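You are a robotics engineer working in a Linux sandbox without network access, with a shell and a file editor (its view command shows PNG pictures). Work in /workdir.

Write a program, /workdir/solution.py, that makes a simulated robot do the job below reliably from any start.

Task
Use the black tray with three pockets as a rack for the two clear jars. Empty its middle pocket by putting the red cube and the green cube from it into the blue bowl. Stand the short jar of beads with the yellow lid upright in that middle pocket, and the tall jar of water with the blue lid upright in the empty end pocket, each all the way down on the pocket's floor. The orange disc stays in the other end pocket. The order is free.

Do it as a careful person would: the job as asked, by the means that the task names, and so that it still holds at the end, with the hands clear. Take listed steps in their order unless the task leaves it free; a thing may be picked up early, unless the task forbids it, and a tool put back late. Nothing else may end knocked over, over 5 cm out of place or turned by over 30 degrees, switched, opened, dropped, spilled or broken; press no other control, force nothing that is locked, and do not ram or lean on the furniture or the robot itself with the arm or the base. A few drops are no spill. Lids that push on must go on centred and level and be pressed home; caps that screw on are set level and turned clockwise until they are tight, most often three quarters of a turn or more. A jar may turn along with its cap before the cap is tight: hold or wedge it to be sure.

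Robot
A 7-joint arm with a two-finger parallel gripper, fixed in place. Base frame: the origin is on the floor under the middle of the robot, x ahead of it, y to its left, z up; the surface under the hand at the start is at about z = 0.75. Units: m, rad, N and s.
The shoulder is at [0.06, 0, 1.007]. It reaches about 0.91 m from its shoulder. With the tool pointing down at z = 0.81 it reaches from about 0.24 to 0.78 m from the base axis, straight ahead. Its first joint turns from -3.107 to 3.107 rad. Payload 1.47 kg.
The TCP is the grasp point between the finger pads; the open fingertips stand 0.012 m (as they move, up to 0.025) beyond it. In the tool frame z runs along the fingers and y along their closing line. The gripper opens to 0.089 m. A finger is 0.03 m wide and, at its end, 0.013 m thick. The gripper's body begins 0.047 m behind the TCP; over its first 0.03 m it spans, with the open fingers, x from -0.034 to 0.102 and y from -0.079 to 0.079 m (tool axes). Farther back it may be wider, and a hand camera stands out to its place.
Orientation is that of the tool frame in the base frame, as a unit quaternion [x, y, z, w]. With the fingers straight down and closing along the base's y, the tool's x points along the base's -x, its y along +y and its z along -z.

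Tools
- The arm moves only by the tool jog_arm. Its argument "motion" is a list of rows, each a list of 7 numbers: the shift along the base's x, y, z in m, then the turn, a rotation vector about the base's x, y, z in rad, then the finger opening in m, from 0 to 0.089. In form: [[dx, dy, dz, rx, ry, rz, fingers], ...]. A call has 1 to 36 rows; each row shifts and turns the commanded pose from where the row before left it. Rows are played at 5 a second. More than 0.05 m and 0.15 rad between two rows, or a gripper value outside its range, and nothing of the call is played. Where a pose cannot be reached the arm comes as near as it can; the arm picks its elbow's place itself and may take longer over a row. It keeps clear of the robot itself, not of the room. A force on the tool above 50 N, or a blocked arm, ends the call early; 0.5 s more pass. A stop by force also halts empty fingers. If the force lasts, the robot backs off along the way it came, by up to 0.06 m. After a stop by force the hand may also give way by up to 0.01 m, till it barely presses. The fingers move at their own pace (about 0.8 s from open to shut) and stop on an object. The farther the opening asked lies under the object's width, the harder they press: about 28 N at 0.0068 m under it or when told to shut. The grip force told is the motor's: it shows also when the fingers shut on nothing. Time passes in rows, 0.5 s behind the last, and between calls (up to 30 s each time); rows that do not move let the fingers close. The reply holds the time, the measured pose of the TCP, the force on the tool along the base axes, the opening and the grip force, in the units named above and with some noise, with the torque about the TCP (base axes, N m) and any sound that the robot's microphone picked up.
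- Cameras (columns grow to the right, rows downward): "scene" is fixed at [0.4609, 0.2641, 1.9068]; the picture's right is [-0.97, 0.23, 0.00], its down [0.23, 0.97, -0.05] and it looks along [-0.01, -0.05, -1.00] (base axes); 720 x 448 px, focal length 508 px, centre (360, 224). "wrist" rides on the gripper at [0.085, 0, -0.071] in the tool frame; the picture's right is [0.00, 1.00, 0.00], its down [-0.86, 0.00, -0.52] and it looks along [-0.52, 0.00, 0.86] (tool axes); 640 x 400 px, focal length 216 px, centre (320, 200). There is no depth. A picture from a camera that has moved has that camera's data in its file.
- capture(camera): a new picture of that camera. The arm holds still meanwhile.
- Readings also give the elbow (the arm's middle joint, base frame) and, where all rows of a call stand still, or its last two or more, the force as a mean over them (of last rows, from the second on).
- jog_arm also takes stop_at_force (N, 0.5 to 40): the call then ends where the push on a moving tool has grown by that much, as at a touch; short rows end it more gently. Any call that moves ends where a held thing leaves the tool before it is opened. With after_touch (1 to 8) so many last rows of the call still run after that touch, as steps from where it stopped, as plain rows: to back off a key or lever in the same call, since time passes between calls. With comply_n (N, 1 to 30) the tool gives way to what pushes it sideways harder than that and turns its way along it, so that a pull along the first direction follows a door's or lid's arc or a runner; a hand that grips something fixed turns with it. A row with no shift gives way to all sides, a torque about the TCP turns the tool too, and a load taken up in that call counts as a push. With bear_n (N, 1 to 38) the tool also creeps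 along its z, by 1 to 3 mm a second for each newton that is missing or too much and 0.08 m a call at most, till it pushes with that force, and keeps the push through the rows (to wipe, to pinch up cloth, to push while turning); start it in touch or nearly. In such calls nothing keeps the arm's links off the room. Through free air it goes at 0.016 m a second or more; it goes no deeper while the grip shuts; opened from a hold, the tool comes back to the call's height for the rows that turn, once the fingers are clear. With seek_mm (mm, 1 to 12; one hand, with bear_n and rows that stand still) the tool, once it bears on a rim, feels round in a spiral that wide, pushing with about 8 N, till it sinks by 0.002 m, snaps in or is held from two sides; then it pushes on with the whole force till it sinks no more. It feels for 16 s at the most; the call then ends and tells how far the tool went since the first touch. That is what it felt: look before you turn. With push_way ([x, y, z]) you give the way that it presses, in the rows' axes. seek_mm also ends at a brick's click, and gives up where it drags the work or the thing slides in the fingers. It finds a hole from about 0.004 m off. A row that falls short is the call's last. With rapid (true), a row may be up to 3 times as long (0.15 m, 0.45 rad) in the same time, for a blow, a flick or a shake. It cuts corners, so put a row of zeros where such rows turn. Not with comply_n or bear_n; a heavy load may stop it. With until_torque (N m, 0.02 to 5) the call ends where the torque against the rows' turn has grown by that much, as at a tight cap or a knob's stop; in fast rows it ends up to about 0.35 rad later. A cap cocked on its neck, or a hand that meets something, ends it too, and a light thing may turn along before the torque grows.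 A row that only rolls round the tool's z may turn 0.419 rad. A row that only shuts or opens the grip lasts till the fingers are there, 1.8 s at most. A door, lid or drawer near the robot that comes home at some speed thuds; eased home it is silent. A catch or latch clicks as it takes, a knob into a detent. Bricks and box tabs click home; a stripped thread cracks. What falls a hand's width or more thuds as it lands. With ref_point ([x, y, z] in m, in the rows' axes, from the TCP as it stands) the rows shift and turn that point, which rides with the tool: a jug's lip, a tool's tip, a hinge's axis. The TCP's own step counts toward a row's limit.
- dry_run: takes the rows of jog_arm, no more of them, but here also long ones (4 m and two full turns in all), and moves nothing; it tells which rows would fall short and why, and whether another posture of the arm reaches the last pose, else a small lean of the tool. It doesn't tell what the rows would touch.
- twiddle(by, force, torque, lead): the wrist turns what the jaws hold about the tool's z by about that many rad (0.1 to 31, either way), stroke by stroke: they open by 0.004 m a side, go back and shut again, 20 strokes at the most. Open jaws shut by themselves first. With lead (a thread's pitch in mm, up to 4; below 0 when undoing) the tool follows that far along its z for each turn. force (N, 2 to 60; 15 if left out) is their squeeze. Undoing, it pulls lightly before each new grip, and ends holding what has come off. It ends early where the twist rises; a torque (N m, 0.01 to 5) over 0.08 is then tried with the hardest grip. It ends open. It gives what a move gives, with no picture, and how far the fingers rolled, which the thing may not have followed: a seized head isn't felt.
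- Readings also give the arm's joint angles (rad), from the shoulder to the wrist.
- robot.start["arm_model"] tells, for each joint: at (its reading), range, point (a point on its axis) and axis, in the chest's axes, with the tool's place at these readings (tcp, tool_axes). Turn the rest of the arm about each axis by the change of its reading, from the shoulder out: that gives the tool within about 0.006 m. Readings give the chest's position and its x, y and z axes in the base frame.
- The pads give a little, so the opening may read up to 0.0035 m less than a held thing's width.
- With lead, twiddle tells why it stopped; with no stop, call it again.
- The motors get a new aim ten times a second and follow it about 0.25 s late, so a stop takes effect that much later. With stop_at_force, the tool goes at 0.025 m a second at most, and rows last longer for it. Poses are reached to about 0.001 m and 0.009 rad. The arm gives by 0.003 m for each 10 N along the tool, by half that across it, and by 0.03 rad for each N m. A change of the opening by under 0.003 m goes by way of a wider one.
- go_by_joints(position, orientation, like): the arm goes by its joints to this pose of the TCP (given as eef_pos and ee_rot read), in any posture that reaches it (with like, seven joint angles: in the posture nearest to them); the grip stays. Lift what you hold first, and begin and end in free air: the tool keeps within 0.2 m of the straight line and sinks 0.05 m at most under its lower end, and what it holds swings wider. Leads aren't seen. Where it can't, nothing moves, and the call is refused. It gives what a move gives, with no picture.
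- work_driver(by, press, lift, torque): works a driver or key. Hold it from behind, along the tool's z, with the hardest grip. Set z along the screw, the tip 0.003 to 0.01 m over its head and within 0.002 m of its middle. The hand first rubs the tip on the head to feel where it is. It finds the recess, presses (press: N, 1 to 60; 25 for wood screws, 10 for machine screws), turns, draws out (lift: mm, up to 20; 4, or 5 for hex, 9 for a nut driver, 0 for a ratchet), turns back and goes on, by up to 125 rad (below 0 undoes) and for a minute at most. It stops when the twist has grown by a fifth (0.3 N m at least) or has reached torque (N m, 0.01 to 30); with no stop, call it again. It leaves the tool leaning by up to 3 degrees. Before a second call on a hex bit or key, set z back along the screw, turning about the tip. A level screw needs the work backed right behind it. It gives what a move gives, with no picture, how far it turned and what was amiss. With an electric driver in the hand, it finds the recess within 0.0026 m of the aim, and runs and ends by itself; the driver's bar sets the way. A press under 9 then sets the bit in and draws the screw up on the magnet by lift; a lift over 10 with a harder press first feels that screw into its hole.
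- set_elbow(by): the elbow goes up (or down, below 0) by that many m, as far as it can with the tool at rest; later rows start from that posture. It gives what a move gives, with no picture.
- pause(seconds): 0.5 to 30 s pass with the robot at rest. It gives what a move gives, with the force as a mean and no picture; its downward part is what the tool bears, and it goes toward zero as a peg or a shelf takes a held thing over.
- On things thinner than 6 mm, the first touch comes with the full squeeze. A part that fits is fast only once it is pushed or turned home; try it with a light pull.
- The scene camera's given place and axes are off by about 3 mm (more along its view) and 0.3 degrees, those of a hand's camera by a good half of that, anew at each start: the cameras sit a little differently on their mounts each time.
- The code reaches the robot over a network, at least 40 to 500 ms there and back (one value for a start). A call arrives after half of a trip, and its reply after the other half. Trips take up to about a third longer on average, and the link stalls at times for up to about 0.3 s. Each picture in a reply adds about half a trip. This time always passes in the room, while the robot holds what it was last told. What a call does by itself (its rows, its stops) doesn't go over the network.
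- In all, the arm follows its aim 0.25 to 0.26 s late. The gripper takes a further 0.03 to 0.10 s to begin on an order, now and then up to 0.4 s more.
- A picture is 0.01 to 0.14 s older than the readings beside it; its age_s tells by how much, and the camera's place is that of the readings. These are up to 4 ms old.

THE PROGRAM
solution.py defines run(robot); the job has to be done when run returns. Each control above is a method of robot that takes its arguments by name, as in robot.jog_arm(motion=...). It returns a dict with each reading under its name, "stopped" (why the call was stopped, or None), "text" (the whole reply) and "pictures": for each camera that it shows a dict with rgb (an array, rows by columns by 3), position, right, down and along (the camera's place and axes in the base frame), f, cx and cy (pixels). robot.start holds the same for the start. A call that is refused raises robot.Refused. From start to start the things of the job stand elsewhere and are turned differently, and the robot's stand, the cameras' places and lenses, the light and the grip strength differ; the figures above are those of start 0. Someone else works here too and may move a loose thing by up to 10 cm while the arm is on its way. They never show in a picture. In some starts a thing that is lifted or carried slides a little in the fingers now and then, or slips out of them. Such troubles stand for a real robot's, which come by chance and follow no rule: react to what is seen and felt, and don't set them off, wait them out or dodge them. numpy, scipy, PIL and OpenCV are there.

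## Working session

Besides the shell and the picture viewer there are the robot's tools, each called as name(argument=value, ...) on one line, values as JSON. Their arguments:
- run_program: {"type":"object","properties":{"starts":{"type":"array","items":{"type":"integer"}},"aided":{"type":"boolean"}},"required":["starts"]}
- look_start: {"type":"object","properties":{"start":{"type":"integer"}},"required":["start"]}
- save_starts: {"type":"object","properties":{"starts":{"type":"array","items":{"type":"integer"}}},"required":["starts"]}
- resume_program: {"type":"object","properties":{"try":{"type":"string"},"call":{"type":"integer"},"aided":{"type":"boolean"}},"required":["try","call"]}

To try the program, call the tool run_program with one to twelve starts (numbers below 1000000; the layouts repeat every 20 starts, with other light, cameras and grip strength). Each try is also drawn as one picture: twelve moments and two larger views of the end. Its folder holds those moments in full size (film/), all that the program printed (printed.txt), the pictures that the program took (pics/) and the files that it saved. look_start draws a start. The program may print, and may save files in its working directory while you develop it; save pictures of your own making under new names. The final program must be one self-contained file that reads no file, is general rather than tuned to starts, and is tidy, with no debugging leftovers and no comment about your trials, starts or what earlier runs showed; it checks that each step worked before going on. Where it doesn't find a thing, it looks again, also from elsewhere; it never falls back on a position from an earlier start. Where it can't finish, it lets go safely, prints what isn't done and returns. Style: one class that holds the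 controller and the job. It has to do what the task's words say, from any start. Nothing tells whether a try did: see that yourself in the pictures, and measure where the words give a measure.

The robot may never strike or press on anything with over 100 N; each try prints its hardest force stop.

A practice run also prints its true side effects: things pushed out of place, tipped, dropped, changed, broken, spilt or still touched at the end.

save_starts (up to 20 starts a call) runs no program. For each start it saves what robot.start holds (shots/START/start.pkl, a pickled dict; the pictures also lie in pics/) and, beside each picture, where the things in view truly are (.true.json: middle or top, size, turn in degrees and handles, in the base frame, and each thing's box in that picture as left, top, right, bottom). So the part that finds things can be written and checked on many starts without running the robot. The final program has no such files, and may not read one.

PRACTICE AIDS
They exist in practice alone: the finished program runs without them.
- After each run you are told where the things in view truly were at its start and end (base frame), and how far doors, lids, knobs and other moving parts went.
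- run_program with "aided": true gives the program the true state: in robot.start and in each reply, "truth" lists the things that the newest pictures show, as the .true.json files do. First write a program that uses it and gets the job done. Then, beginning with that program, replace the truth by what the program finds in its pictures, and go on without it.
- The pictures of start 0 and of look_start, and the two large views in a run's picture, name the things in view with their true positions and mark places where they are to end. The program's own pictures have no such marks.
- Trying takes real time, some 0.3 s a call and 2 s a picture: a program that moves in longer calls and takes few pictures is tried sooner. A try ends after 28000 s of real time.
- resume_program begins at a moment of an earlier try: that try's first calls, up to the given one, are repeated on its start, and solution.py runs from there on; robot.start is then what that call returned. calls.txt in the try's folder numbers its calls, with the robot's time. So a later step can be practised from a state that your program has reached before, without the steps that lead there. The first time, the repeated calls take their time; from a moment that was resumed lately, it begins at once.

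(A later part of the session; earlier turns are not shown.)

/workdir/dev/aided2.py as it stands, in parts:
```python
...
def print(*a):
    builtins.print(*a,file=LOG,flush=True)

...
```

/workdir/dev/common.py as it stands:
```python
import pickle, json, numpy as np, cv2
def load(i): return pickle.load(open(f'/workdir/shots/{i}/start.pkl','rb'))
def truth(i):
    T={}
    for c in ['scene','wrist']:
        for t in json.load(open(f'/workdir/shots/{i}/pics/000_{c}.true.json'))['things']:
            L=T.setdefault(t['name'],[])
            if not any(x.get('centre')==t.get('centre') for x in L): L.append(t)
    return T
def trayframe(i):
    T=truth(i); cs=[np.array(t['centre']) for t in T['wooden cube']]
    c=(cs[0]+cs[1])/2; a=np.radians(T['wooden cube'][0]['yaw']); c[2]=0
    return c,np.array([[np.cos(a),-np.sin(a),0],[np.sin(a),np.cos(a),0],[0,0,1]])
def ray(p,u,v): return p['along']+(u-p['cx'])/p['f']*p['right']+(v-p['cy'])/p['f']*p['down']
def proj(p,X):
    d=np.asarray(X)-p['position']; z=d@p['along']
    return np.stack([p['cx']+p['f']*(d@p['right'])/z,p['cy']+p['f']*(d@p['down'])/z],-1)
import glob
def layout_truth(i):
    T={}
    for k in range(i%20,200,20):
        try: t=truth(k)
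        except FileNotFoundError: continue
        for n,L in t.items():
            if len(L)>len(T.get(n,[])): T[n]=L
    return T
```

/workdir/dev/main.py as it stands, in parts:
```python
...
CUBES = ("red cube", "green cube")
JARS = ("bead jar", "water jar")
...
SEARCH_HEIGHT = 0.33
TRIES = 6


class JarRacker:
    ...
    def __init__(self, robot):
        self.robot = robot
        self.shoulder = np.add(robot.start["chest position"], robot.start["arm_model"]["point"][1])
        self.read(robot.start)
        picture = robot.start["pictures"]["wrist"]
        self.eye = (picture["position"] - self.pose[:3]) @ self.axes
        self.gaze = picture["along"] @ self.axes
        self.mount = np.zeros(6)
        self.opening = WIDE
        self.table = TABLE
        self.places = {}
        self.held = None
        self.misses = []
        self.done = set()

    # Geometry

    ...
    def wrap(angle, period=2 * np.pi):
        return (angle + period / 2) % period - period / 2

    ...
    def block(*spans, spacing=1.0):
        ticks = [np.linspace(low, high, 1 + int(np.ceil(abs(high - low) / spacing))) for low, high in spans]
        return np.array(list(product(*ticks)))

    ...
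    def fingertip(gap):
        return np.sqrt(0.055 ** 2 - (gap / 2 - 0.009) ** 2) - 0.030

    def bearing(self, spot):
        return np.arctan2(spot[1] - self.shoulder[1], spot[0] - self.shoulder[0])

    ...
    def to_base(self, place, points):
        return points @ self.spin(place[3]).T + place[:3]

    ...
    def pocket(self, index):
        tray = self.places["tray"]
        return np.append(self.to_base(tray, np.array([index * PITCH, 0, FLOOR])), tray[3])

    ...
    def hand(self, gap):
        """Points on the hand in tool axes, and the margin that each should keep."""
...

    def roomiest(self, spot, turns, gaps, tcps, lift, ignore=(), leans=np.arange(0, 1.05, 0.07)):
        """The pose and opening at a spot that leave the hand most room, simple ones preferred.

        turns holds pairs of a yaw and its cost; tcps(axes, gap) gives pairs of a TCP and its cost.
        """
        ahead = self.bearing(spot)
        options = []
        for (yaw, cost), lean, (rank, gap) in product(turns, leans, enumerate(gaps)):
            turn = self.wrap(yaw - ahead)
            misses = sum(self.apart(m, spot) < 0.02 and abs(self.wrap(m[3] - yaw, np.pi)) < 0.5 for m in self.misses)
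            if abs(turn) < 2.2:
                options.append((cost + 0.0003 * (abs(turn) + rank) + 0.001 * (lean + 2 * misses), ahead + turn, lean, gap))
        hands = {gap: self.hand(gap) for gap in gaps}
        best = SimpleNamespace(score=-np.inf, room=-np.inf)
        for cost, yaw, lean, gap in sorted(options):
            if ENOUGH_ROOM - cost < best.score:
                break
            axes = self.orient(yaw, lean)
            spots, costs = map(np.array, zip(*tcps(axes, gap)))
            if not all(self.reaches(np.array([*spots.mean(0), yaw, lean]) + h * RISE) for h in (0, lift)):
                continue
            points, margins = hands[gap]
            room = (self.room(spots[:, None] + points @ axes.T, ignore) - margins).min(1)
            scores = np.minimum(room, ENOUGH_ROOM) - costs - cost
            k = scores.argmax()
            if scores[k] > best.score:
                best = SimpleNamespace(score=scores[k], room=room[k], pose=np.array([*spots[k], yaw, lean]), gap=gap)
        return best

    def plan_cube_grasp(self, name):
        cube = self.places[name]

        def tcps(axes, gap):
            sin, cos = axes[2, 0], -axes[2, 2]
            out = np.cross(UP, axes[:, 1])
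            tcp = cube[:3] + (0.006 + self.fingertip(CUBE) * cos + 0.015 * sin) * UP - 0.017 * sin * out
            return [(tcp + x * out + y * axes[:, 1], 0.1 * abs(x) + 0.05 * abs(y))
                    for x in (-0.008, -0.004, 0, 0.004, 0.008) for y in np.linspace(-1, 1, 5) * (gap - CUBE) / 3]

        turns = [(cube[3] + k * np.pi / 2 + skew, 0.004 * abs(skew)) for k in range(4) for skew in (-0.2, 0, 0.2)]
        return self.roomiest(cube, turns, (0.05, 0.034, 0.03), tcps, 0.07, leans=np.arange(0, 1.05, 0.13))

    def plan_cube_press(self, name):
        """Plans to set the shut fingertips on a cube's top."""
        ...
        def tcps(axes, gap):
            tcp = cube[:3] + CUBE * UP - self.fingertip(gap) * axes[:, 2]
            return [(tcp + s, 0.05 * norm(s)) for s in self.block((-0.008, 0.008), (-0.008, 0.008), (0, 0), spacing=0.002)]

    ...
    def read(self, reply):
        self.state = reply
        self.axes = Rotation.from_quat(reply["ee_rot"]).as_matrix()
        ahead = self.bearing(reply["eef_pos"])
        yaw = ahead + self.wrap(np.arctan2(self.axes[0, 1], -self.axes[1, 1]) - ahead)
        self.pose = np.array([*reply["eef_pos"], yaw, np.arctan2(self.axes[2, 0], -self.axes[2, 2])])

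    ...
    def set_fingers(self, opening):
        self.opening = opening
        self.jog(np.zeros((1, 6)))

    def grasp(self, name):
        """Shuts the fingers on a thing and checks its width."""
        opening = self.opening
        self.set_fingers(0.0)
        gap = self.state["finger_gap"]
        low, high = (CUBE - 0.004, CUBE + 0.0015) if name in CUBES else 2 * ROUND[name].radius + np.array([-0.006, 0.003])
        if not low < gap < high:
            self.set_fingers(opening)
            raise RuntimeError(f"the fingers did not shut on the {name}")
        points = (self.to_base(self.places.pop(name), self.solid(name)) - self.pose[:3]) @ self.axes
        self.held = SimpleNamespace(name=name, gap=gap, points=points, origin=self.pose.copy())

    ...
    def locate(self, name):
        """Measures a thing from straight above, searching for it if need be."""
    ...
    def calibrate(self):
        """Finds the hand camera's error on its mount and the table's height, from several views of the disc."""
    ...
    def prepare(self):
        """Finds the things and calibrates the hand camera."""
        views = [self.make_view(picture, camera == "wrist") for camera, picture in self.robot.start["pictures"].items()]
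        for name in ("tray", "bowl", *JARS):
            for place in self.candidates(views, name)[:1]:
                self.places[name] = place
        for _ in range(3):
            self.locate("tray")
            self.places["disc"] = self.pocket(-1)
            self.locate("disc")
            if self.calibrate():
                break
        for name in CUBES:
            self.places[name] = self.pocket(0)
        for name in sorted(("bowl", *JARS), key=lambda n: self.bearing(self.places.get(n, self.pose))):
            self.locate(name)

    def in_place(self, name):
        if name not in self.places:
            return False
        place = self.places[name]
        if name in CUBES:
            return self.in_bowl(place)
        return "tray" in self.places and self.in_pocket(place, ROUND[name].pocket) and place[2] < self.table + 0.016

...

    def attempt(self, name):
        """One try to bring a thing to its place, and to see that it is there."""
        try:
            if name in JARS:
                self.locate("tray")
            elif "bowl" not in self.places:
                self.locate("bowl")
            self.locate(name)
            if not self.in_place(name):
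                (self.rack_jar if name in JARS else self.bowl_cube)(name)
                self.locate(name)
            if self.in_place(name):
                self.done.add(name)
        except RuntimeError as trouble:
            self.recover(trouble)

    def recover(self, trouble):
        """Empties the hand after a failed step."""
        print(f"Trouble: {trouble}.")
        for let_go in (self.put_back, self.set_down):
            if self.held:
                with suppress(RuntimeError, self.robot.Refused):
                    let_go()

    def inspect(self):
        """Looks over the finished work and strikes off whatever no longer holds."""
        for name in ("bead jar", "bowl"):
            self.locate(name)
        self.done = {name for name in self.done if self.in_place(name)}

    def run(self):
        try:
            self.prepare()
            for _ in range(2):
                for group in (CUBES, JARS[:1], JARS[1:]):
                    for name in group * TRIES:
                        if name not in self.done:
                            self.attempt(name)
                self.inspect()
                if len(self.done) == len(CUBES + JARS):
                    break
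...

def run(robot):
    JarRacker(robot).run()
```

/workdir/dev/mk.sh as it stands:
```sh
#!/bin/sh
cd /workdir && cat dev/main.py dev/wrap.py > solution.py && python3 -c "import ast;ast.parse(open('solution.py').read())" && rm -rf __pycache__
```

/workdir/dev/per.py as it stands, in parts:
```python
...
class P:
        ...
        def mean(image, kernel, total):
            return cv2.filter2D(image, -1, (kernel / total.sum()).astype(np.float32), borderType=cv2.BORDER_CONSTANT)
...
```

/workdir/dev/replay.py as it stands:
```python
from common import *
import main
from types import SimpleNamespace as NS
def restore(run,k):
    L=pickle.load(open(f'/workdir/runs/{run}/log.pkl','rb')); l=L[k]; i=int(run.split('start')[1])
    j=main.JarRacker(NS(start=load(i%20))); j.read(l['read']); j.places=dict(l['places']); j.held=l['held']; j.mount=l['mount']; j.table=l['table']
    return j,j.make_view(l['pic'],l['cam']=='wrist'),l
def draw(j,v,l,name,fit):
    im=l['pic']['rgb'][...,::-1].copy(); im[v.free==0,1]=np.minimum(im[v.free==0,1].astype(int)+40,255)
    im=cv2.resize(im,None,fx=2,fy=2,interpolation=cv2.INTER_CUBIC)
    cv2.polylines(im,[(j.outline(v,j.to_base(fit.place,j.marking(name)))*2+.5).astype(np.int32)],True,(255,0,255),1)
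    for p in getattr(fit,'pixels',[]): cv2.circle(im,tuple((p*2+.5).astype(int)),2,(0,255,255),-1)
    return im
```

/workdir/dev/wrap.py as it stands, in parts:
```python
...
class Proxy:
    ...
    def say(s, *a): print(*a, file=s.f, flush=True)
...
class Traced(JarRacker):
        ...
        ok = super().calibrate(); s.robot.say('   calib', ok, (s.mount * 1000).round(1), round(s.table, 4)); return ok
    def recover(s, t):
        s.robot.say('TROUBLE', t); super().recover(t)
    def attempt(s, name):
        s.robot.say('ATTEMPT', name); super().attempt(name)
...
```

```bash
cd /workdir && sed -n 140,175p runs/010_start60/log.txt | cut -c1-210; echo ......; sed -n 105,150p runs/010_start73/log.txt | cut -c1-210; python3 - <<'EOF'
import glob,re,numpy as np,pickle
J=[]
for f in glob.glob('/workdir/runs/010_*/log.txt')+glob.glob('/workdir/runs/009_*/log.txt'):
    if '76' in f: continue
    j=np.array([eval(m) for m in re.findall(r' j (\[.*?\])',open(f).read())]); J.append(j)
J=np.vstack(J); print(J.min(0),J.max(0))
s=pickle.load(open('/workdir/shots/16/start.pkl','rb')); print(s['eef_pos'],s['joint angles'],s['arm_model']['range'])
for i in range(20):
    s=pickle.load(open(f'/workdir/shots/{i}/start.pkl','rb')); print(i,s['eef_pos'],s['joint angles'],s['ee_rot'])
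EOF
```

```text
   see bead jar [0.5073 0.2264 0.7546 0.    ] 0.97 err [ 0.3 -0.6]
87 shift<rise<travel 1 t 134.3 [0.4767, 0.2098, 0.9816] j [0.3, -0.3, 0.2, 2.6, 0.1, 0.4, -0.1] F [-0.6, 0.1, 0.0] g 0.0887  
88 move<travel<locate 13 t 137.6 [0.7864, -0.0024, 0.9814] j [0.0, 0.5, -0.1, 1.5, 0.1, 0.6, -0.0] F [1.2, -0.3, -0.2] g 0.0887  
89 PIC 25 wrist observe<locate<attempt
   see! water jar [ 0.821  -0.0013  0.7511  0.    ] 0.97 err [ 0.  -1.3]
   plan {'score': 0.0026, 'room': 0.1687, 'pose': [0.821, -0.0013, 0.8711, -0.0017, 0.35], 'gap': 0.089}
90 move<travel<approach 3 t 139.2 [0.81, -0.0017, 0.9819] j [0.0, 0.8, -0.1, 1.0, 0.1, 1.0, -0.0] F [0.3, -0.2, 0.7] g 0.0887  
91 move<travel<approach 2 t 140.2 [0.823, -0.0002, 0.932] j [0.0, 0.9, -0.1, 1.0, 0.1, 0.9, -0.0] F [-0.8, 0.0, 0.8] g 0.0887  
92 PIC 26 wrist observe<approach<pick
   see! water jar [ 0.8221 -0.0017  0.7511  0.    ] 0.96 err [ 1.1 -1.7]
   plan {'score': 0.0026, 'room': 0.1699, 'pose': [0.8221, -0.0017, 0.8711, -0.0022, 0.35], 'gap': 0.089}
93 move<travel<approach 1 t 141.2 [0.8209, -0.0015, 0.925] j [0.0, 0.8, -0.1, 1.0, 0.1, 0.9, -0.0] F [1.2, 0.0, 1.0] g 0.0887  
94 shift<lower<pick 2 t 144.0 [0.8191, -0.0019, 0.8709] j [0.0, 0.9, -0.1, 1.1, 0.1, 0.8, -0.0] F [-0.6, -0.6, -0.2] g 0.0887  
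95 PIC 27 wrist straddles<pick<rack_jar
96 set_fingers<grasp<pick 1 t 145.9 [0.8194, -0.0019, 0.8714] j [0.0, 0.9, -0.1, 1.1, 0.1, 0.8, -0.0] F [0.4, 0.0, 2.2] g 0.062  
97 shift<rise<rack_jar 4 t 148.0 [0.8207, -0.0023, 0.9335] j [0.0, 0.8, -0.1, 1.0, 0.1, 0.9, -0.0] F [-0.1, -1.0, 1.1] g 0.0 stopped in row 4: the held thing left the tool; the commande 
TROUBLE the water jar slipped out
ATTEMPT water jar
98 shift<rise<travel 1 t 148.9 [0.8203, -0.0026, 0.951] j [0.0, 0.8, -0.1, 1.0, 0.1, 1.0, -0.0] F [0.1, -0.1, 0.3] g 0.0  
99 move<travel<locate 14 t 152.3 [0.4766, 0.2118, 0.9505] j [0.3, -0.3, 0.2, 2.6, 0.1, 0.3, -0.1] F [0.2, 0.6, -0.4] g 0.089  
100 PIC 28 wrist observe<locate<attempt
   see! tray [ 0.5085  0.2262  0.7511 -0.7843] 0.99 err [-0.5  0.2]
   see bead jar [0.5072 0.2259 0.7546 0.    ] 0.96 err [ 0.2 -1.1]
101 shift<rise<travel 2 t 153.9 [0.4778, 0.2105, 0.9818] j [0.3, -0.3, 0.2, 2.6, 0.1, 0.4, -0.1] F [0.8, 0.0, -0.3] g 0.089  
102 move<travel<locate 13 t 157.1 [0.7839, -0.0031, 0.9799] j [0.0, 0.5, -0.1, 1.5, 0.1, 0.6, -0.0] F [-0.5, -0.2, 0.7] g 0.089  
103 PIC 29 wrist observe<locate<attempt
   see! water jar [ 0.8208 -0.0016  0.7511  0.    ] 0.97 err [-0.2 -0.6]
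   plan {'score': 0.0026, 'room': 0.1689, 'pose': [0.8208, -0.0016, 0.8711, -0.0021, 0.35], 'gap': 0.089}
104 move<travel<approach 3 t 158.6 [0.8113, -0.0015, 0.98] j [0.0, 0.8, -0.1, 1.0, 0.0, 1.0, -0.0] F [0.4, 0.1, 0.1] g 0.089  
105 move<travel<approach 2 t 159.6 [0.8199, -0.002, 0.9313] j [0.0, 0.8, -0.1, 1.0, 0.1, 0.9, -0.0] F [0.5, -1.0, 0.8] g 0.089  
106 PIC 30 wrist observe<approach<pick
   see! water jar [ 0.822  -0.0019  0.7511  0.    ] 0.95 err [ 1.  -0.9]
   plan {'score': 0.0026, 'room': 0.17, 'pose': [0.822, -0.0019, 0.8711, -0.0025, 0.35], 'gap': 0.089}
107 move<travel<approach 1 t 160.7 [0.8225, -0.0017, 0.9265] j [0.0, 0.9, -0.1, 1.0, 0.1, 0.9, -0.0] F [-0.3, 0.7, 0.2] g 0.089  
108 shift<lower<pick 2 t 163.5 [0.8227, -0.0014, 0.8699] j [0.0, 0.9, -0.1, 1.1, 0.1, 0.8, -0.0] F [-0.4, 0.5, -0.6] g 0.089  
109 PIC 31 wrist straddles<pick<rack_jar
......
   see! bead jar [0.2901 0.4586 0.7513 0.    ] 0.98 err [ 0.1 -0.4]
   plan {'score': 0.003, 'room': 0.1148, 'pose': [0.2901, 0.4586, 0.8143, 1.1059, 0.0], 'gap': 0.089}
66 move<travel<approach 7 t 113.5 [0.2918, 0.459, 0.9512] j [1.2, 0.2, -0.1, 1.9, 0.0, 1.1, -0.0] F [-0.4, -0.4, -0.2] g 0.0886  
67 move<travel<approach 3 t 114.8 [0.2934, 0.4605, 0.8734] j [1.3, 0.3, -0.2, 2.0, 0.1, 0.9, -0.0] F [-0.2, 1.2, -0.4] g 0.0886  
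68 PIC 20 wrist observe<approach<pick
   see! bead jar [0.2911 0.4595 0.7513 0.    ] 0.95 err [1.1 0.5]
   plan {'score': 0.003, 'room': 0.1147, 'pose': [0.2911, 0.4595, 0.8143, 1.1051, 0.0], 'gap': 0.089}
69 move<travel<approach 1 t 116.1 [0.2912, 0.4596, 0.8689] j [1.3, 0.3, -0.2, 2.0, 0.1, 0.9, -0.0] F [-0.1, 0.5, 0.2] g 0.0886  
70 shift<lower<pick 2 t 119.0 [0.2896, 0.4599, 0.8147] j [1.3, 0.4, -0.2, 2.0, 0.1, 0.7, -0.1] F [0.4, 1.5, 0.4] g 0.0886  
71 PIC 21 wrist straddles<pick<rack_jar
72 set_fingers<grasp<pick 1 t 121.2 [0.2898, 0.4596, 0.815] j [1.3, 0.4, -0.2, 2.1, 0.1, 0.7, -0.1] F [-0.4, -0.1, -0.2] g 0.0582  
73 shift<rise<rack_jar 4 t 123.3 [0.2896, 0.4599, 0.876] j [1.3, 0.2, -0.2, 2.0, 0.1, 0.9, -0.0] F [-0.2, -0.2, 0.2] g 0.0 stopped in row 4: the held thing left the tool; the commande 
TROUBLE the bead jar slipped out
ATTEMPT bead jar
74 shift<rise<travel 3 t 124.6 [0.2891, 0.4603, 0.9508] j [1.3, 0.2, -0.2, 1.9, 0.0, 1.1, -0.0] F [-0.2, 1.0, 0.2] g 0.0  
75 move<travel<locate 11 t 127.5 [0.5139, 0.2434, 0.9494] j [0.9, -0.1, -0.4, 2.4, -0.1, 0.3, 0.1] F [-0.7, 0.6, -0.2] g 0.0887  
  MOVED bead jar [-0.004  0.001  0.   ] to [0.286, 0.46, 0.796] tilt 0 tcp [0.514 0.243 0.949] held None
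76 PIC 22 wrist observe<locate<attempt
   see! tray [ 0.5438  0.2618  0.7513 -0.7866] 1.0 err [-0.2 -0.2]
77 move<travel<locate 10 t 130.8 [0.2726, 0.4296, 0.9549] j [1.3, -0.2, -0.2, 2.6, -0.1, 0.3, 0.1] F [-0.7, -1.1, -0.6] g 0.0887  
78 PIC 23 wrist observe<locate<attempt
   see! bead jar [0.2857 0.4594 0.7513 0.    ] 0.99 err [-0.3 -0.6]
   plan {'score': 0.003, 'room': 0.1185, 'pose': [0.2857, 0.4594, 0.8143, 1.1143, 0.0], 'gap': 0.089}
79 move<travel<approach 7 t 133.3 [0.286, 0.4576, 0.9533] j [1.3, 0.2, -0.2, 1.9, 0.0, 1.1, -0.0] F [1.0, 0.8, 0.6] g 0.0887  
80 move<travel<approach 3 t 134.6 [0.2844, 0.4588, 0.8737] j [1.3, 0.2, -0.2, 2.0, 0.1, 0.9, -0.0] F [-0.1, 0.1, 0.5] g 0.0887  
81 PIC 24 wrist observe<approach<pick
   see! bead jar [0.2859 0.4602 0.7513 0.    ] 0.96 err [-0.1  0.2]
   plan {'score': 0.003, 'room': 0.1189, 'pose': [0.2859, 0.4602, 0.8143, 1.1147, 0.0], 'gap': 0.089}
82 move<travel<approach 1 t 136.0 [0.2865, 0.4602, 0.8697] j [1.3, 0.3, -0.2, 2.0, 0.1, 0.9, -0.0] F [0.0, 0.4, -0.9] g 0.0887  
83 shift<lower<pick 2 t 138.9 [0.2876, 0.4596, 0.8146] j [1.3, 0.4, -0.2, 2.1, 0.1, 0.7, -0.1] F [0.4, -0.2, -0.5] g 0.0887  
84 PIC 25 wrist straddles<pick<rack_jar
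85 set_fingers<grasp<pick 1 t 141.1 [0.2875, 0.4599, 0.8151] j [1.3, 0.4, -0.2, 2.1, 0.1, 0.7, -0.1] F [0.0, 0.3, 0.9] g 0.0578  
86 shift<rise<rack_jar 4 t 142.6 [0.2869, 0.4609, 0.8749] j [1.3, 0.3, -0.2, 2.0, 0.1, 0.9, -0.0] F [-0.2, 0.8, -1.6] g 0.0578  
   plan {'score': 0.0029, 'room': 0.0149, 'pose': [0.5438, 0.2618, 0.8178, 0.7842, 0.0038], 'gap': 0.0658}
87 move<travel<rack_jar 18 t 146.9 [0.543, 0.2624, 0.8774] j [0.9, 0.4, -0.4, 1.8, 0.2, 0.9, -0.4] F [0.4, 0.1, -1.9] g 0.0573  
  MOVED bead jar [ 0.256 -0.198  0.057] to [0.542, 0.262, 0.853] tilt 0 tcp [0.543 0.262 0.877] held bead jar
88 PIC 26 wrist observe<rack_jar<attempt
  held [ -1.   -0.4 -24.4] tilt 0
   see! tray [ 0.5441  0.2614  0.7513 -0.7855] 1.0 err [ 0.1 -0.6]
   plan {'score': 0.0029, 'room': 0.0149, 'pose': [0.5441, 0.2614, 0.8178, 0.7853, 0.0038], 'gap': 0.0658}
89 move<rack_jar<attempt 1 t 148.3 [0.5429, 0.2617, 0.8749] j [0.9, 0.4, -0.4, 1.8, 0.2, 0.9, -0.4] F [0.0, 0.7, -1.6] g 0.0573  
90 shift<lower<rack_jar 2 t 149.8 [0.5436, 0.2613, 0.8536] j [0.9, 0.4, -0.4, 1.9, 0.2, 0.9, -0.4] F [0.0, -0.1, -0.6] g 0.0573  
91 move<rack_jar<attempt 1 t 150.7 [0.5449, 0.2609, 0.8515] j [0.9, 0.4, -0.4, 1.9, 0.2, 0.9, -0.4] F [-0.2, -0.3, -0.9] g 0.0573  
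92 shift<lower<rack_jar 3 t 152.8 [0.5449, 0.2613, 0.8255] j [0.8, 0.5, -0.4, 1.9, 0.2, 0.8, -0.4] F [0.2, -0.1, 0.4] g 0.0573 stopped in row 3: the force on the tool changed by as much a 
93 set_fingers<release<rack_jar 1 t 153.9 [0.5449, 0.2613, 0.8255] j [0.8, 0.5, -0.4, 1.9, 0.2, 0.8, -0.4] F [0.2, -0.8, 0.1] g 0.0673  
94 shift<rise<release 3 t 155.2 [0.5459, 0.2597, 0.897] j [0.9, 0.4, -0.4, 1.8, 0.2, 1.0, -0.4] F [0.0, 0.1, -0.1] g 0.0673  
[-2.5 -1.1 -1.8  0.7 -1.2 -0.3 -1.9] [1.4 1.3 2.7 3.  1.  1.5 2.3]
[0.3768, 0.3784, 1.0984] [0.857, 0.059, 0.017, 1.593, -0.002, 1.489, -2.267] [[-3.05433, 3.05433], [-2.02458, 2.05949], [-3.05433, 3.05433], [-0.05236, 3.15905], [-3.05433, 3.05433], [-1.65806, 3.10669], [-3.05433, 3.05433]]
0 [0.4136, 0.3048, 1.03] [0.709, -0.042, 0.003, 1.906, 0.0, 1.278, -2.431] [0.0, 1.0, 0.0, 0.0]
1 [0.4246, 0.1836, 1.0381] [1.319, -0.337, -0.737, 2.08, -0.232, 1.321, -2.471] [0.0, 1.0, 0.0, 0.0]
2 [0.3716, -0.2512, 1.1209] [-0.654, -0.248, -0.019, 1.859, -0.005, 1.531, 2.468] [0.0, 1.0, 0.0, 0.0]
3 [0.2341, 0.4257, 1.0844] [1.148, -0.063, 0.031, 1.775, 0.002, 1.429, -1.962] [0.0, 1.0, 0.0, 0.0]
4 [0.3595, 0.1554, 1.1268] [1.133, -0.524, -0.457, 2.007, -0.223, 1.611, -2.421] [0.0, 1.0, 0.0, 0.0]
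5 [0.3839, 0.2943, 1.1071] [0.742, -0.131, -0.003, 1.782, 0.0, 1.491, -2.405] [0.0, 1.0, 0.0, 0.0]
6 [0.5297, -0.0677, 1.045] [-2.0, -0.902, 1.257, 1.768, 0.852, 1.688, 2.36] [-0.001, 1.0, 0.0, 0.0]
7 [0.3874, 0.2533, 1.1204] [0.7, -0.202, -0.037, 1.817, -0.007, 1.527, -2.478] [0.0, 1.0, 0.0, 0.0]
8 [0.3877, 0.3671, 1.0577] [0.838, 0.044, 0.003, 1.73, 0.0, 1.368, -2.3] [0.0, 1.0, 0.0, 0.0]
9 [0.4032, -0.1818, 1.0724] [-0.707, -0.312, 0.185, 2.051, 0.058, 1.398, 2.601] [0.0, 1.0, 0.0, 0.0]
10 [0.4233, 0.2597, 1.0919] [0.613, -0.106, 0.007, 1.801, 0.0, 1.447, -2.522] [0.0, 1.0, 0.0, 0.0]
11 [0.3954, 0.3591, 1.0528] [0.815, 0.04, 0.003, 1.749, 0.0, 1.353, -2.323] [0.0, 1.0, 0.0, 0.0]
12 [0.1827, 0.3878, 1.0439] [1.26, -0.244, 0.003, 2.075, 0.002, 1.311, -1.878] [0.0, 1.0, 0.0, 0.0]
13 [0.238, 0.3367, 1.1146] [1.08, -0.316, 0.003, 1.939, 0.002, 1.518, -2.059] [0.0, 1.0, 0.0, 0.0]
14 [0.4299, 0.0303, 1.0336] [1.405, -0.805, -0.949, 2.166, -0.627, 1.529, -2.475] [0.0, 1.0, 0.0, 0.0]
15 [0.3643, 0.1649, 1.027] [1.056, -0.511, -0.454, 2.295, -0.223, 1.319, -2.433] [0.0, 1.0, 0.0, 0.0]
16 [0.3768, 0.3784, 1.0984] [0.857, 0.059, 0.017, 1.593, -0.002, 1.489, -2.267] [0.0, 1.0, 0.0, 0.0]
17 [0.3671, 0.1676, 1.0408] [1.065, -0.499, -0.454, 2.246, -0.216, 1.354, -2.435] [0.0, 1.0, 0.0, 0.0]
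18 [0.2465, 0.4199, 1.0573] [1.103, -0.07, 0.047, 1.859, 0.003, 1.351, -1.993] [0.0, 1.0, 0.0, 0.0]
19 [0.4241, 0.3156, 1.0331] [0.703, 0.009, 0.01, 1.84, 0.0, 1.292, -2.428] [0.0, 1.0, 0.0, 0.0]
```

save_starts(starts=[76])

```text
shots/76: start.pkl, pics/000_scene.true.json, pics/000_wrist.true.json
```

```bash
cd /workdir && python3 - <<'EOF'
import glob,re,numpy as np,pickle
np.set_printoptions(linewidth=200)
for f in sorted(glob.glob('/workdir/runs/010_*/log.txt')+glob.glob('/workdir/runs/009_*/log.txt')):
    j=np.array([eval(m) for m in re.findall(r' j (\[.*?\])',open(f).read())])
    print(f.split('/')[3],j[0],'| min',j.min(0),'max',j.max(0))
for i in list(range(20,60))+[76]:
    try: s=pickle.load(open(f'/workdir/shots/{i}/start.pkl','rb'))
    except Exception as e: print(e); continue
    if abs(s['joint angles'][2])>0.6 or i==76: print(i,s['eef_pos'],s['joint angles'],s['elbow'])
EOF
```

```text
009_start12 [ 0.3 -1.   0.1  2.8  0.1  0.9 -0.1] | min [-2.5 -1.1 -0.3  0.7 -1.   0.3 -1.4] max [0.9 1.2 2.7 3.  0.8 1.3 1.2]
009_start15 [ 0.3 -0.5 -0.   2.5 -0.   0.6  0. ] | min [-0.3 -1.  -0.4  0.9 -0.4  0.3 -1.4] max [0.9 1.1 0.5 3.  0.3 1.2 1.4]
009_start17 [ 0.5 -0.4 -0.   2.5 -0.   0.6  0. ] | min [-0.2 -0.6 -0.5  0.9 -0.5  0.3 -1.9] max [1.3 1.1 0.6 2.8 0.8 1.5 1.5]
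009_start2 [-0.5 -0.5 -0.5  2.2 -0.4  0.8  0.3] | min [-1.2 -0.5 -1.8  0.9 -0.7 -0.3 -1.2] max [0.9 1.3 0.2 2.7 1.  1.4 1.4]
009_start8 [ 0.4 -0.2 -0.   2.2 -0.   0.6 -0. ] | min [-0.4 -0.5 -0.1  0.8 -0.6  0.2 -1.4] max [0.8 1.1 0.7 2.8 0.5 1.3 1.4]
009_start9 [-0.3 -0.4  0.3  2.1 -0.1  1.3  1.4] | min [-0.3 -0.6 -0.4  0.9 -0.3  0.3 -1.4] max [0.9 0.8 0.7 2.8 0.4 1.4 1.4]
010_start60 [ 0.5 -0.4 -0.   2.3 -0.   0.8  0. ] | min [-0.1 -0.5 -0.3  0.9 -0.4  0.3 -1.5] max [0.9 1.  0.7 2.7 0.6 1.4 1.6]
010_start61 [ 0.7 -0.7  0.2  2.4  0.2  0.9 -0.2] | min [-1.7 -1.1  0.   0.9 -1.   0.3 -1.5] max [1.1 1.2 2.5 2.8 1.  1.3 1.5]
010_start63 [ 0.8 -0.4 -0.4  2.4 -0.3  0.6  0.2] | min [ 0.4 -0.4 -0.9  0.9 -0.9  0.3 -1.6] max [1.4 1.2 0.2 2.7 0.4 1.5 2.3]
010_start65 [ 0.5 -0.5  0.1  2.3  0.1  0.8 -0. ] | min [-0.3 -0.7 -0.2  0.8 -0.6  0.3 -1.5] max [0.9 1.2 0.7 2.9 0.8 1.3 1.6]
010_start66 [ 0.2 -0.6  0.1  2.4  0.1  0.7 -0.1] | min [-2.  -1.1 -0.2  0.8 -0.7  0.3 -1.5] max [0.7 1.2 2.4 3.  0.8 1.2 1.5]
010_start67 [ 0.3 -0.6  0.1  2.4  0.1  0.9 -0.1] | min [-0.5 -0.9 -0.3  0.9 -0.6  0.3 -1.5] max [1.  1.2 0.8 2.9 1.  1.3 1.5]
010_start70 [ 0.4 -0.4  0.1  2.5  0.1  0.6 -0.1] | min [-1.8 -0.6 -0.1  0.8 -1.2  0.3 -1.5] max [0.8 1.2 2.6 2.7 0.9 1.5 1.6]
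010_start71 [ 0.5 -0.6  0.   2.4  0.   0.9 -0. ] | min [-0.2 -0.6 -0.4  0.9 -0.6  0.3 -1.5] max [1.1 1.1 0.8 2.8 0.7 1.2 1.4]
010_start73 [ 1.  -0.3 -0.4  2.2 -0.2  0.6  0.1] | min [ 0.5 -0.3 -0.7  0.9 -0.2  0.3 -1.7] max [1.3 1.1 0.1 2.6 0.4 1.3 1.5]
010_start74 [ 0.4 -0.6  0.   2.4  0.   0.8 -0. ] | min [-0.2 -0.9 -0.4  1.  -0.5  0.3 -1.5] max [1.  0.9 0.8 3.  0.8 1.4 1.5]
010_start76 [ 2.5 -1.5 -0.6  1.8 -1.2  2.7 -3.1] | min [ 2.5 -1.5 -0.6  1.8 -1.2  2.7 -3.1] max [ 2.5 -1.5 -0.6  1.8 -1.2  2.7 -3.1]
010_start78 [ 0.5 -0.7  0.   2.6  0.   0.7 -0. ] | min [-0.2 -0.7 -0.4  1.3 -0.5  0.3 -1.5] max [1.1 0.8 0.7 2.8 0.7 1.3 1.5]
20 [0.4082, -0.009, 1.072] [1.297, -0.867, -0.846, 2.117, -0.611, 1.665, -2.543] [0.0451, -0.2054, 1.2228]
21 [0.4515, 0.1732, 1.0682] [1.695, -0.424, -1.049, 1.922, -0.368, 1.449, -2.409] [0.1163, -0.0891, 1.2868]
24 [0.3913, 0.0112, 1.1247] [1.47, -0.93, -0.773, 1.981, -0.623, 1.862, -2.403] [0.0745, -0.2146, 1.2121]
25 [0.4857, 0.0086, 1.0425] [1.515, -0.667, -1.138, 1.979, -0.599, 1.496, -2.615] [0.0988, -0.1639, 1.2519]
32 [0.4489, 0.1779, 1.0562] [1.616, -0.372, -1.005, 1.962, -0.318, 1.396, -2.44] [0.1107, -0.0811, 1.2906]
35 [0.4374, 0.0194, 1.0627] [1.398, -0.764, -0.937, 2.07, -0.592, 1.587, -2.531] [0.0696, -0.1836, 1.2393]
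36 [0.3967, 0.1, 1.0846] [1.368, -0.672, -0.752, 2.094, -0.44, 1.574, -2.407] [0.0635, -0.1574, 1.2548]
38 [0.3732, 0.1188, 1.0485] [1.234, -0.656, -0.644, 2.251, -0.379, 1.452, -2.398] [0.0402, -0.149, 1.2646]
39 [0.3823, -0.04, 1.0748] [1.21, -0.965, -0.791, 2.161, -0.635, 1.735, -2.574] [0.0182, -0.2191, 1.205]
40 [0.3908, 0.0271, 1.0459] [1.274, -0.864, -0.805, 2.243, -0.579, 1.58, -2.466] [0.0374, -0.202, 1.2249]
44 [0.3917, -0.0043, 1.0904] [1.419, -0.991, -0.805, 2.087, -0.668, 1.808, -2.421] [0.0609, -0.2307, 1.1967]
48 [0.456, -0.0774, 1.068] [-1.695, -0.78, 1.035, 1.969, 0.649, 1.627, 2.363] [0.1251, 0.1817, 1.2361]
49 [0.456, 0.1383, 1.0243] [1.67, -0.539, -1.093, 2.061, -0.483, 1.374, -2.395] [0.1179, -0.1228, 1.2715]
51 [0.3849, 0.0737, 1.0927] [1.395, -0.791, -0.745, 2.105, -0.504, 1.663, -2.375] [0.0625, -0.1833, 1.2442]
52 [0.3775, 0.104, 1.0942] [1.194, -0.635, -0.607, 2.117, -0.346, 1.569, -2.457] [0.0358, -0.141, 1.2694]
55 [0.4391, -0.0508, 1.0207] [1.306, -0.88, -1.023, 2.155, -0.717, 1.553, -2.628] [0.0486, -0.2122, 1.2134]
56 [0.419, 0.0813, 1.1103] [1.492, -0.689, -0.846, 1.958, -0.499, 1.67, -2.421] [0.087, -0.1638, 1.2564]
57 [0.4616, 0.0367, 1.0327] [0.829, -0.328, -0.641, 2.114, -0.201, 1.3, -2.875] [0.045, -0.0594, 1.2969]
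76 [0.3879, -0.0548, 1.1079] [1.134, -0.855, -0.768, 2.046, -0.562, 1.756, -2.688] [0.0096, -0.194, 1.2255]
```

```bash
cd /workdir && sed -n 36,100p runs/010_start78/log.txt | grep -v "plan\|see tray\|see disc" | sed 's/ j \[[^]]*\]//' | cut -c1-200
```

```text
   see green cube [0.4221 0.2111 0.7547 0.7753] 0.94 err [-0.9  0.1]
27 move<travel<approach 7 t 49.4 [0.4516, 0.2414, 0.9516] F [-0.2, -1.0, 0.0] g 0.0346  
28 move<travel<approach 4 t 50.8 [0.4519, 0.2413, 0.8443] F [-0.5, 0.1, 0.3] g 0.0346  
29 PIC 11 wrist observe<approach<pick
   see! red cube [0.4538 0.2425 0.7547 0.7895] 0.89 err [-0.2  0.5]
30 move<travel<approach 1 t 52.1 [0.4546, 0.2429, 0.841] F [-0.8, 1.2, -0.1] g 0.0346  
31 shift<lower<pick 2 t 54.9 [0.4534, 0.2429, 0.7861] F [0.4, -0.1, -0.1] g 0.0346  
32 set_fingers<grasp<pick 1 t 56.0 [0.4534, 0.2429, 0.7863] F [0.2, -1.0, 0.5] g 0.0253  
33 shift<rise<bowl_cube 4 t 57.4 [0.4546, 0.2428, 0.8519] F [1.4, -1.0, -0.4] g 0.0253  
34 move<travel<face_bowl 16 t 61.2 [0.3655, 0.5221, 0.8486] F [0.7, 0.4, -0.7] g 0.0253  
  MOVED wooden cube [-0.089  0.28   0.063] to [0.365, 0.522, 0.829] tilt 1 tcp [0.366 0.522 0.849] held red cube
35 PIC 12 wrist observe<face_bowl<bowl_cube
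   see! bowl [0.3691 0.535  0.7512 0.    ] 0.84 err [-2.9 -1. ]
36 move<travel<bowl_cube 2 t 62.5 [0.3747, 0.547, 0.848] F [0.1, 0.2, 0.4] g 0.0248  
37 shift<lower<bowl_cube 3 t 65.7 [0.3746, 0.5467, 0.7947] F [0.4, -0.5, 0.8] g 0.0248 stopped in row 3: the force on the tool changed by as much a 
38 set_fingers<release<bowl_cube 1 t 67.3 [0.3746, 0.5467, 0.7947] F [0.7, -0.2, 0.8] g 0.0342  
39 shift<rise<release 3 t 68.5 [0.3763, 0.5481, 0.8645] F [-0.4, 0.3, -0.4] g 0.0342  
40 shift<rise<travel 3 t 69.8 [0.3745, 0.5471, 0.9522] F [0.2, 0.6, -0.3] g 0.0342  
41 move<travel<locate 7 t 71.8 [0.3567, 0.515, 0.9511] F [0.1, 0.0, -0.1] g 0.088  
  MOVED wooden cube [ 0.014  0.022 -0.053] to [0.379, 0.544, 0.776] tilt 4 tcp [0.357 0.515 0.951] held None
  MOVED sample bowl [-0.012  0.008  0.   ] to [0.36, 0.544, 0.777] tilt 8 tcp [0.357 0.515 0.951] held None
42 PIC 13 wrist observe<locate<attempt
   see! red cube [0.3798 0.5435 0.7592 1.027 ] 0.99 err [ 0.8 -0.5]
   see bowl [0.3601 0.544  0.7512 0.    ] 0.91 err [0.1 0. ]
ATTEMPT green cube
43 move<travel<locate 11 t 74.9 [0.3916, 0.1907, 0.9502] F [0.3, 0.3, -0.5] g 0.088  
44 PIC 14 wrist observe<locate<attempt
   see! green cube [0.4219 0.2108 0.7547 0.7811] 0.94 err [-1.1 -0.2]
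45 move<travel<approach 8 t 77.8 [0.4215, 0.2125, 0.9509] F [-0.4, 0.6, -1.1] g 0.0345  
46 move<travel<approach 4 t 79.2 [0.4222, 0.212, 0.8477] F [1.0, 0.5, -0.1] g 0.0345  
47 PIC 15 wrist observe<approach<pick
   see! green cube [0.4223 0.2115 0.7547 0.7884] 0.95 err [-0.7  0.5]
48 move<travel<approach 1 t 80.5 [0.4216, 0.2108, 0.8401] F [-0.6, -1.0, -0.2] g 0.0345  
49 shift<lower<pick 2 t 83.3 [0.4204, 0.2113, 0.7835] F [-0.3, 0.5, 0.4] g 0.0345  
50 set_fingers<grasp<pick 1 t 84.6 [0.4204, 0.2113, 0.7837] F [-0.8, -0.3, -0.6] g 0.0249  
51 shift<rise<bowl_cube 4 t 86.0 [0.4218, 0.2112, 0.852] F [-0.1, -0.5, -0.9] g 0.0249  
52 move<travel<face_bowl 18 t 90.2 [0.3543, 0.5311, 0.8516] F [-0.4, -0.4, 0.0] g 0.0249  
  MOVED wooden cube [-0.024 -0.012  0.058] to [0.355, 0.532, 0.834] tilt 0 tcp [0.354 0.531 0.852] held green cube
53 PIC 16 wrist observe<face_bowl<bowl_cube
   see! bowl [0.3571 0.543  0.7512 0.    ] 0.87 err [-2.9 -1. ]
54 move<travel<bowl_cube 1 t 91.7 [0.341, 0.543, 0.8488] F [-0.2, -0.5, 1.3] g 0.0249  
55 shift<lower<bowl_cube 4 t 94.3 [0.3403, 0.543, 0.8115] F [-0.1, 0.4, 0.9] g 0.0249 stopped in row 3: the force on the tool changed by as much a 
56 set_fingers<release<bowl_cube 1 t 95.3 [0.3407, 0.5428, 0.812] F [-0.1, 0.0, 1.6] g 0.034  
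57 shift<rise<release 3 t 96.5 [0.3418, 0.542, 0.8831] F [0.6, -0.5, -0.9] g 0.034  
58 shift<rise<travel 3 t 97.8 [0.3401, 0.5424, 0.9496] F [-0.5, -0.2, -0.4] g 0.034  
59 move<travel<locate 7 t 99.9 [0.3256, 0.5108, 0.9511] F [-0.2, 0.0, 0.6] g 0.089  
  MOVED wooden cube [ 0.001 -0.006  0.001] to [0.38, 0.538, 0.777] tilt 3 tcp [0.326 0.511 0.951] held None
  MOVED wooden cube [-0.038  0.003  0.001] to [0.341, 0.547, 0.777] tilt 17 tcp [0.326 0.511 0.951] held None
60 PIC 17 wrist observe<locate<attempt
   see! green cube [0.3428 0.5487 0.7592 1.0948] 0.91 err [1.8 1.7]
   see bowl [0.3581 0.544  0.7512 0.    ] 0.91 err [ 1.1 -1. ]
   see red cube [0.3799 0.5377 0.7592 1.0915] 0.95 err [-0.1 -0.3]
ATTEMPT bead jar
```

View /workdir/runs/010_start78/film.png

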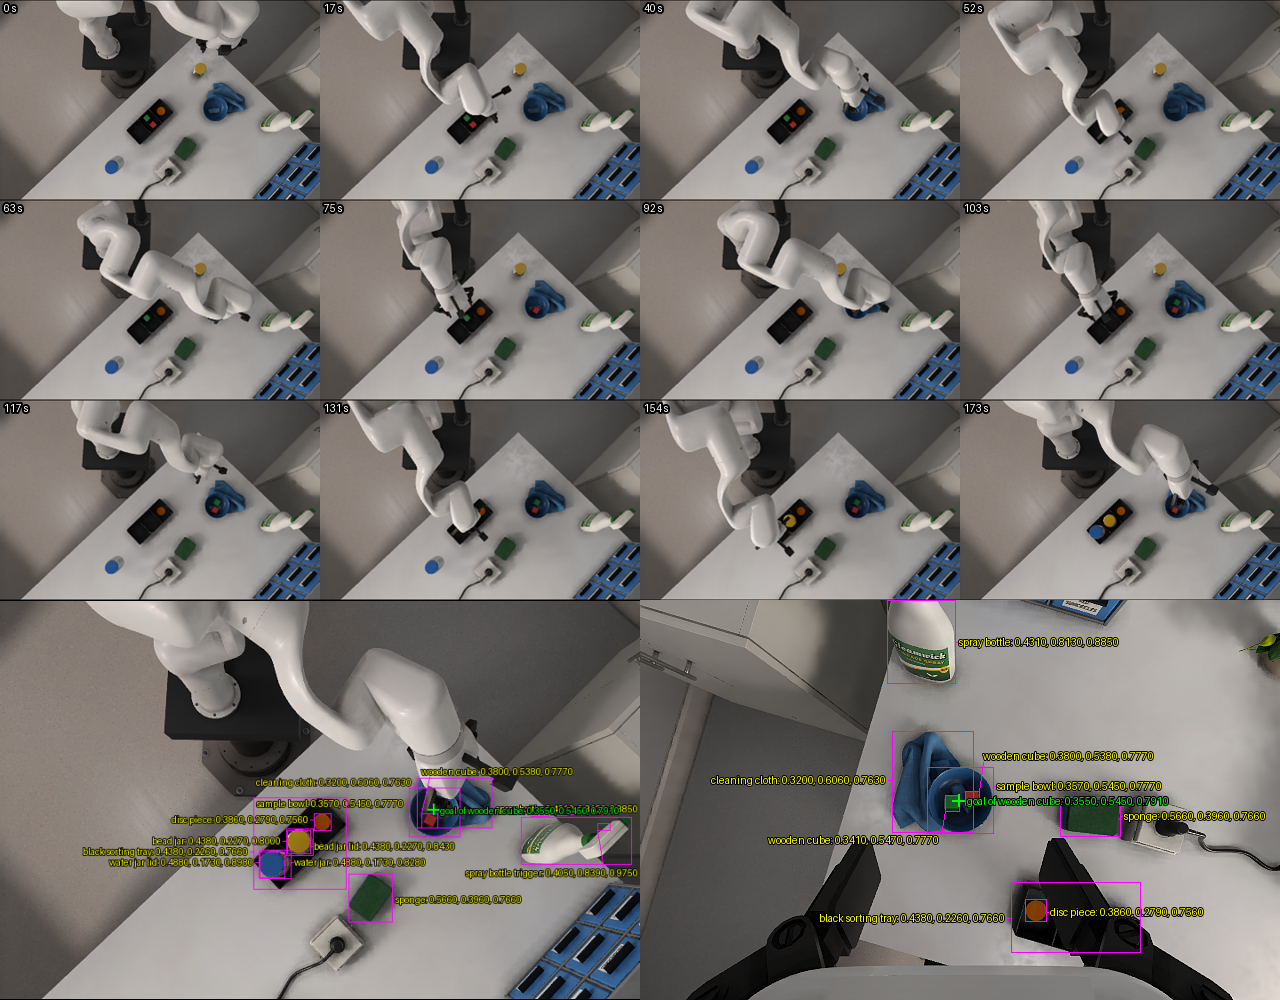

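```bash
cd /workdir && cp dev/main.py dev/main_v2.py && python3 - <<'EOF'
s=open('dev/main.py').read()
def rep(a,b,n=1):
    global s
    assert s.count(a)==n,(a,s.count(a))
    s=s.replace(a,b)
rep('''        ahead = self.bearing(reply["eef_pos"])
        yaw = ahead + self.wrap(np.arctan2(self.axes[0, 1], -self.axes[1, 1]) - ahead)
''','''        rough = self.bearing(reply["eef_pos"]) - reply["joint angles"][-1]
        yaw = rough + self.wrap(np.arctan2(self.axes[0, 1], -self.axes[1, 1]) - rough)
''')
rep('''    def roomiest(self, spot, turns, gaps, tcps, lift, ignore=(), leans=np.arange(0, 1.05, 0.07)):
        """The pose and opening at a spot that leave the hand most room, simple ones preferred.

        turns holds pairs of a yaw and its cost; tcps(axes, gap) gives pairs of a TCP and its cost.
        """
''','''    def roomiest(self, spot, turns, gaps, tcps, lift, ignore=(), leans=np.arange(0, 1.05, 0.07), between=()):
        """The pose and opening at a spot that leave the hand most room, simple ones preferred.

        turns holds pairs of a yaw and its cost; tcps(axes, gap) gives pairs of a TCP and its cost.
        Only the things named in ignore or between may lie between the fingertips.
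        """
''')
rep('''            room = (self.room(spots[:, None] + points @ axes.T, ignore) - margins).min(1)
''','''            jaws = self.block((-0.015, 0.015), (-gap / 2, gap / 2), (self.fingertip(gap),) * 2, spacing=0.005)
            room = np.minimum((self.room(spots[:, None] + points @ axes.T, ignore) - margins).min(1),
                              self.room(spots[:, None] + jaws @ axes.T, ignore + between).min(1))
''')
rep('''tcps, 0.07, leans=np.arange(0, 1.05, 0.13))''','''tcps, 0.07, leans=np.arange(0, 1.05, 0.13), between=(name,))''')
rep('''            self.set_fingers(opening)
            raise RuntimeError''','''            self.set_fingers(opening)
            self.misses.append(self.pose)
            raise RuntimeError''')
a=s.index('    def attempt(self, name):'); b=s.index('def run(robot):')
s=s[:a]+'''    def attempt(self, name):
        """One try to bring a thing to its place, and to see that it is there."""
        if name in JARS:
            self.locate("tray")
        elif "bowl" not in self.places:
            self.locate("bowl")
        self.locate(name)
        if not self.in_place(name):
            (self.rack_jar if name in JARS else self.bowl_cube)(name)
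            self.locate(name)
        if self.in_place(name):
            self.done.add(name)

    def work(self):
        """One pass over what is still to do, then a look over the whole, which strikes off what no longer holds."""
        if not self.calibrated:
            self.prepare()
        for group in (CUBES, JARS[:1], JARS[1:]):
            for name in group * TRIES:
                if name not in self.done:
                    self.guarded(self.attempt, name)
        for name in ("bead jar", "bowl"):
            self.guarded(self.locate, name)
        self.done = {name for name in self.done if self.in_place(name)}

    def guarded(self, step, *arguments):
        """Runs a step; if it fails, empties the hand."""
        try:
            step(*arguments)
        except (RuntimeError, self.robot.Refused) as trouble:
            print(f"Trouble: {trouble}.")
            for let_go in (self.put_back, self.set_down):
                if self.held:
                    with suppress(RuntimeError, self.robot.Refused):
                        let_go()

    def run(self):
        for _ in range(PASSES):
            if len(self.done) < len(CUBES + JARS):
                self.guarded(self.work)
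        self.guarded(self.rise, self.table + SEARCH_HEIGHT)
        for name in CUBES + JARS:
            if name not in self.done:
                print(f"Not done: the {name} is not in {'the bowl' if name in CUBES else 'its pocket'}.")
        if len(self.done) == len(CUBES + JARS):
            print("Done: both cubes are in the bowl and both jars stand in their pockets.")


'''+s[b:]
rep('TRIES = 6\n','TRIES = 4\nPASSES = 3\n')
rep('''            if self.calibrate():
                break
        for name in CUBES:
            self.places[name] = self.pocket(0)
''','''            if self.calibrate():
                break
        for name in CUBES:
            self.places.setdefault(name, self.pocket(0))
''')
rep('''key=lambda n: self.bearing(self.places.get(n, self.pose))):
            self.locate(name)
''','''key=lambda n: self.bearing(self.places.get(n, self.pose))):
            self.guarded(self.locate, name)
        self.prepared = True
''')
rep('if not self.calibrated:','if not self.prepared:')
rep('''        self.done = set()

''','''        self.prepared = False
        self.done = set()

''')
open('dev/main.py','w').write(s)
w=open('dev/wrap.py').read()
w=w.replace('''    def recover(s, t):
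        s.robot.say('TROUBLE', t); super().recover(t)
''','''    def guarded(s, step, *a):
        def traced(*a):
            try: step(*a)
            except (RuntimeError, s.robot.Refused) as t: s.robot.say('TROUBLE', t); raise
        super().guarded(traced, *a)
''')
open('dev/wrap.py','w').write(w)
EOF
cat > /tmp/t.py <<'EOF'
import sys,time; sys.path.insert(0,'/workdir/dev')
from replay import *
j,v,l=restore('010_start63',15)
j.places.pop('red cube')
print(j.places)
tray=j.places['tray']
rng=np.random.default_rng(0); bad=0; T=[]
for k in range(150):
    yaw=rng.uniform(-np.pi/4,np.pi/4)*(k%2 or 0.15); h=0.0125*(abs(np.cos(yaw))+abs(np.sin(yaw)))
    u,v_=rng.uniform(-1,1)*(0.0355-h),rng.uniform(-1,1)*(0.045-h)
    j.places['green cube']=np.array([*j.to_base(tray,np.array([u,v_,0.0035])),tray[3]+yaw])
    t=time.time(); p=j.plan_cube_grasp('green cube'); T.append(time.time()-t)
    if p.room<0.001:
        bad+=1; q=j.plan_cube_press('green cube'); print(round(u,3),round(v_,3),round(yaw,2),round(p.room,4),'press',round(q.room,4))
print(bad,np.mean(T),np.max(T))
EOF
python3 /tmp/t.py
```

```text
{'tray': array([ 0.54401587,  0.19189728,  0.75092757, -0.7840486 ]), 'bowl': array([0.71      , 0.5       , 0.75092757, 0.        ]), 'bead jar': array([0.29010981, 0.4083124 , 0.75092757, 0.        ]), 'water jar': array([0.72984972, 0.10404116, 0.75092757, 0.        ]), 'disc': array([0.49183916, 0.24209747, 0.75442757, 0.        ]), 'green cube': array([0.52854534, 0.17568758, 0.75442757, 0.79060498])}
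-0.01 -0.029 0.03 0.0001 press 0.0039
0.011 0.023 -0.76 -0.0007 press 0.0066
0.011 -0.027 0.68 -0.0015 press 0.0038
0.018 0.028 -0.0 0.0004 press 0.0041
0.015 0.018 -0.1 -0.0011 press 0.0061
0.014 -0.025 -0.41 -0.0017 press 0.0032
-0.01 -0.025 0.47 -0.0011 press 0.0037
-0.014 -0.026 -0.02 -0.0006 press 0.0043
-0.014 0.013 0.68 -0.0014 press 0.0067
0.02 -0.03 0.1 -0.0005 press 0.003
0.018 0.025 0.57 -0.0018 press 0.003
0.021 0.025 -0.08 -0.0012 press 0.0042
0.008 -0.026 -0.74 -0.0011 press 0.0039
0.012 -0.024 -0.68 -0.0015 press 0.0045
-0.011 -0.016 0.1 0.0006 press 0.0049
-0.012 -0.024 0.09 -0.0009 press 0.0048
0.015 -0.022 0.15 -0.0006 press 0.0051
0.019 -0.029 -0.02 0.0003 press 0.004
-0.016 0.023 0.1 -0.0011 press 0.0043
0.022 0.018 -0.0 -0.0002 press 0.0043
-0.009 0.021 -0.3 -0.0019 press 0.005
0.015 0.014 0.72 -0.0012 press 0.0058
-0.011 -0.023 0.08 -0.0009 press 0.0059
0.009 -0.02 0.27 -0.0004 press 0.0053
-0.019 0.031 0.01 0.0003 press 0.0031
-0.021 0.017 0.11 -0.0013 press 0.0032
0.006 -0.017 -0.49 0.0008 press 0.008
0.016 -0.021 0.42 -0.0016 press 0.0031
-0.019 0.023 -0.1 -0.001 press 0.0032
-0.0 0.027 0.48 0.0009 press 0.0031
0.02 0.019 -0.07 -0.0007 press 0.0033
0.019 -0.028 0.04 0.0001 press 0.004
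0.016 -0.026 -0.12 -0.0018 press 0.0038
0.013 0.019 0.05 -0.0003 press 0.0083
0.012 -0.016 -0.28 0.0008 press 0.0065
-0.003 -0.028 -0.61 -0.0013 press 0.0041
0.016 -0.023 0.06 -0.0007 press 0.0055
0.013 0.028 0.32 -0.0015 press 0.0042
-0.008 0.016 0.32 0.0004 press 0.0085
0.014 0.032 0.01 0.0005 press 0.0043
0.018 -0.027 -0.02 -0.0004 press 0.0039
-0.008 -0.021 0.05 0.0003 press 0.0039
-0.012 0.021 -0.75 -0.0012 press 0.0033
0.022 0.027 -0.02 -0.0 press 0.0033
-0.016 -0.028 -0.38 -0.0019 press 0.0037
-0.014 0.031 0.02 0.0002 press 0.0042
0.017 -0.019 -0.48 -0.0015 press 0.0042
0.012 -0.018 0.65 -0.0013 press 0.0085
-0.013 0.027 -0.16 -0.0014 press 0.0036
0.015 0.017 0.11 -0.0013 press 0.0058
-0.013 0.018 0.01 -0.0001 press 0.0094
0.012 -0.025 0.04 -0.0002 press 0.004
0.018 0.01 -0.48 0.0009 press 0.0032
-0.011 -0.022 -0.04 -0.0004 press 0.007
54 1.6409623177846273 3.8069634437561035
```

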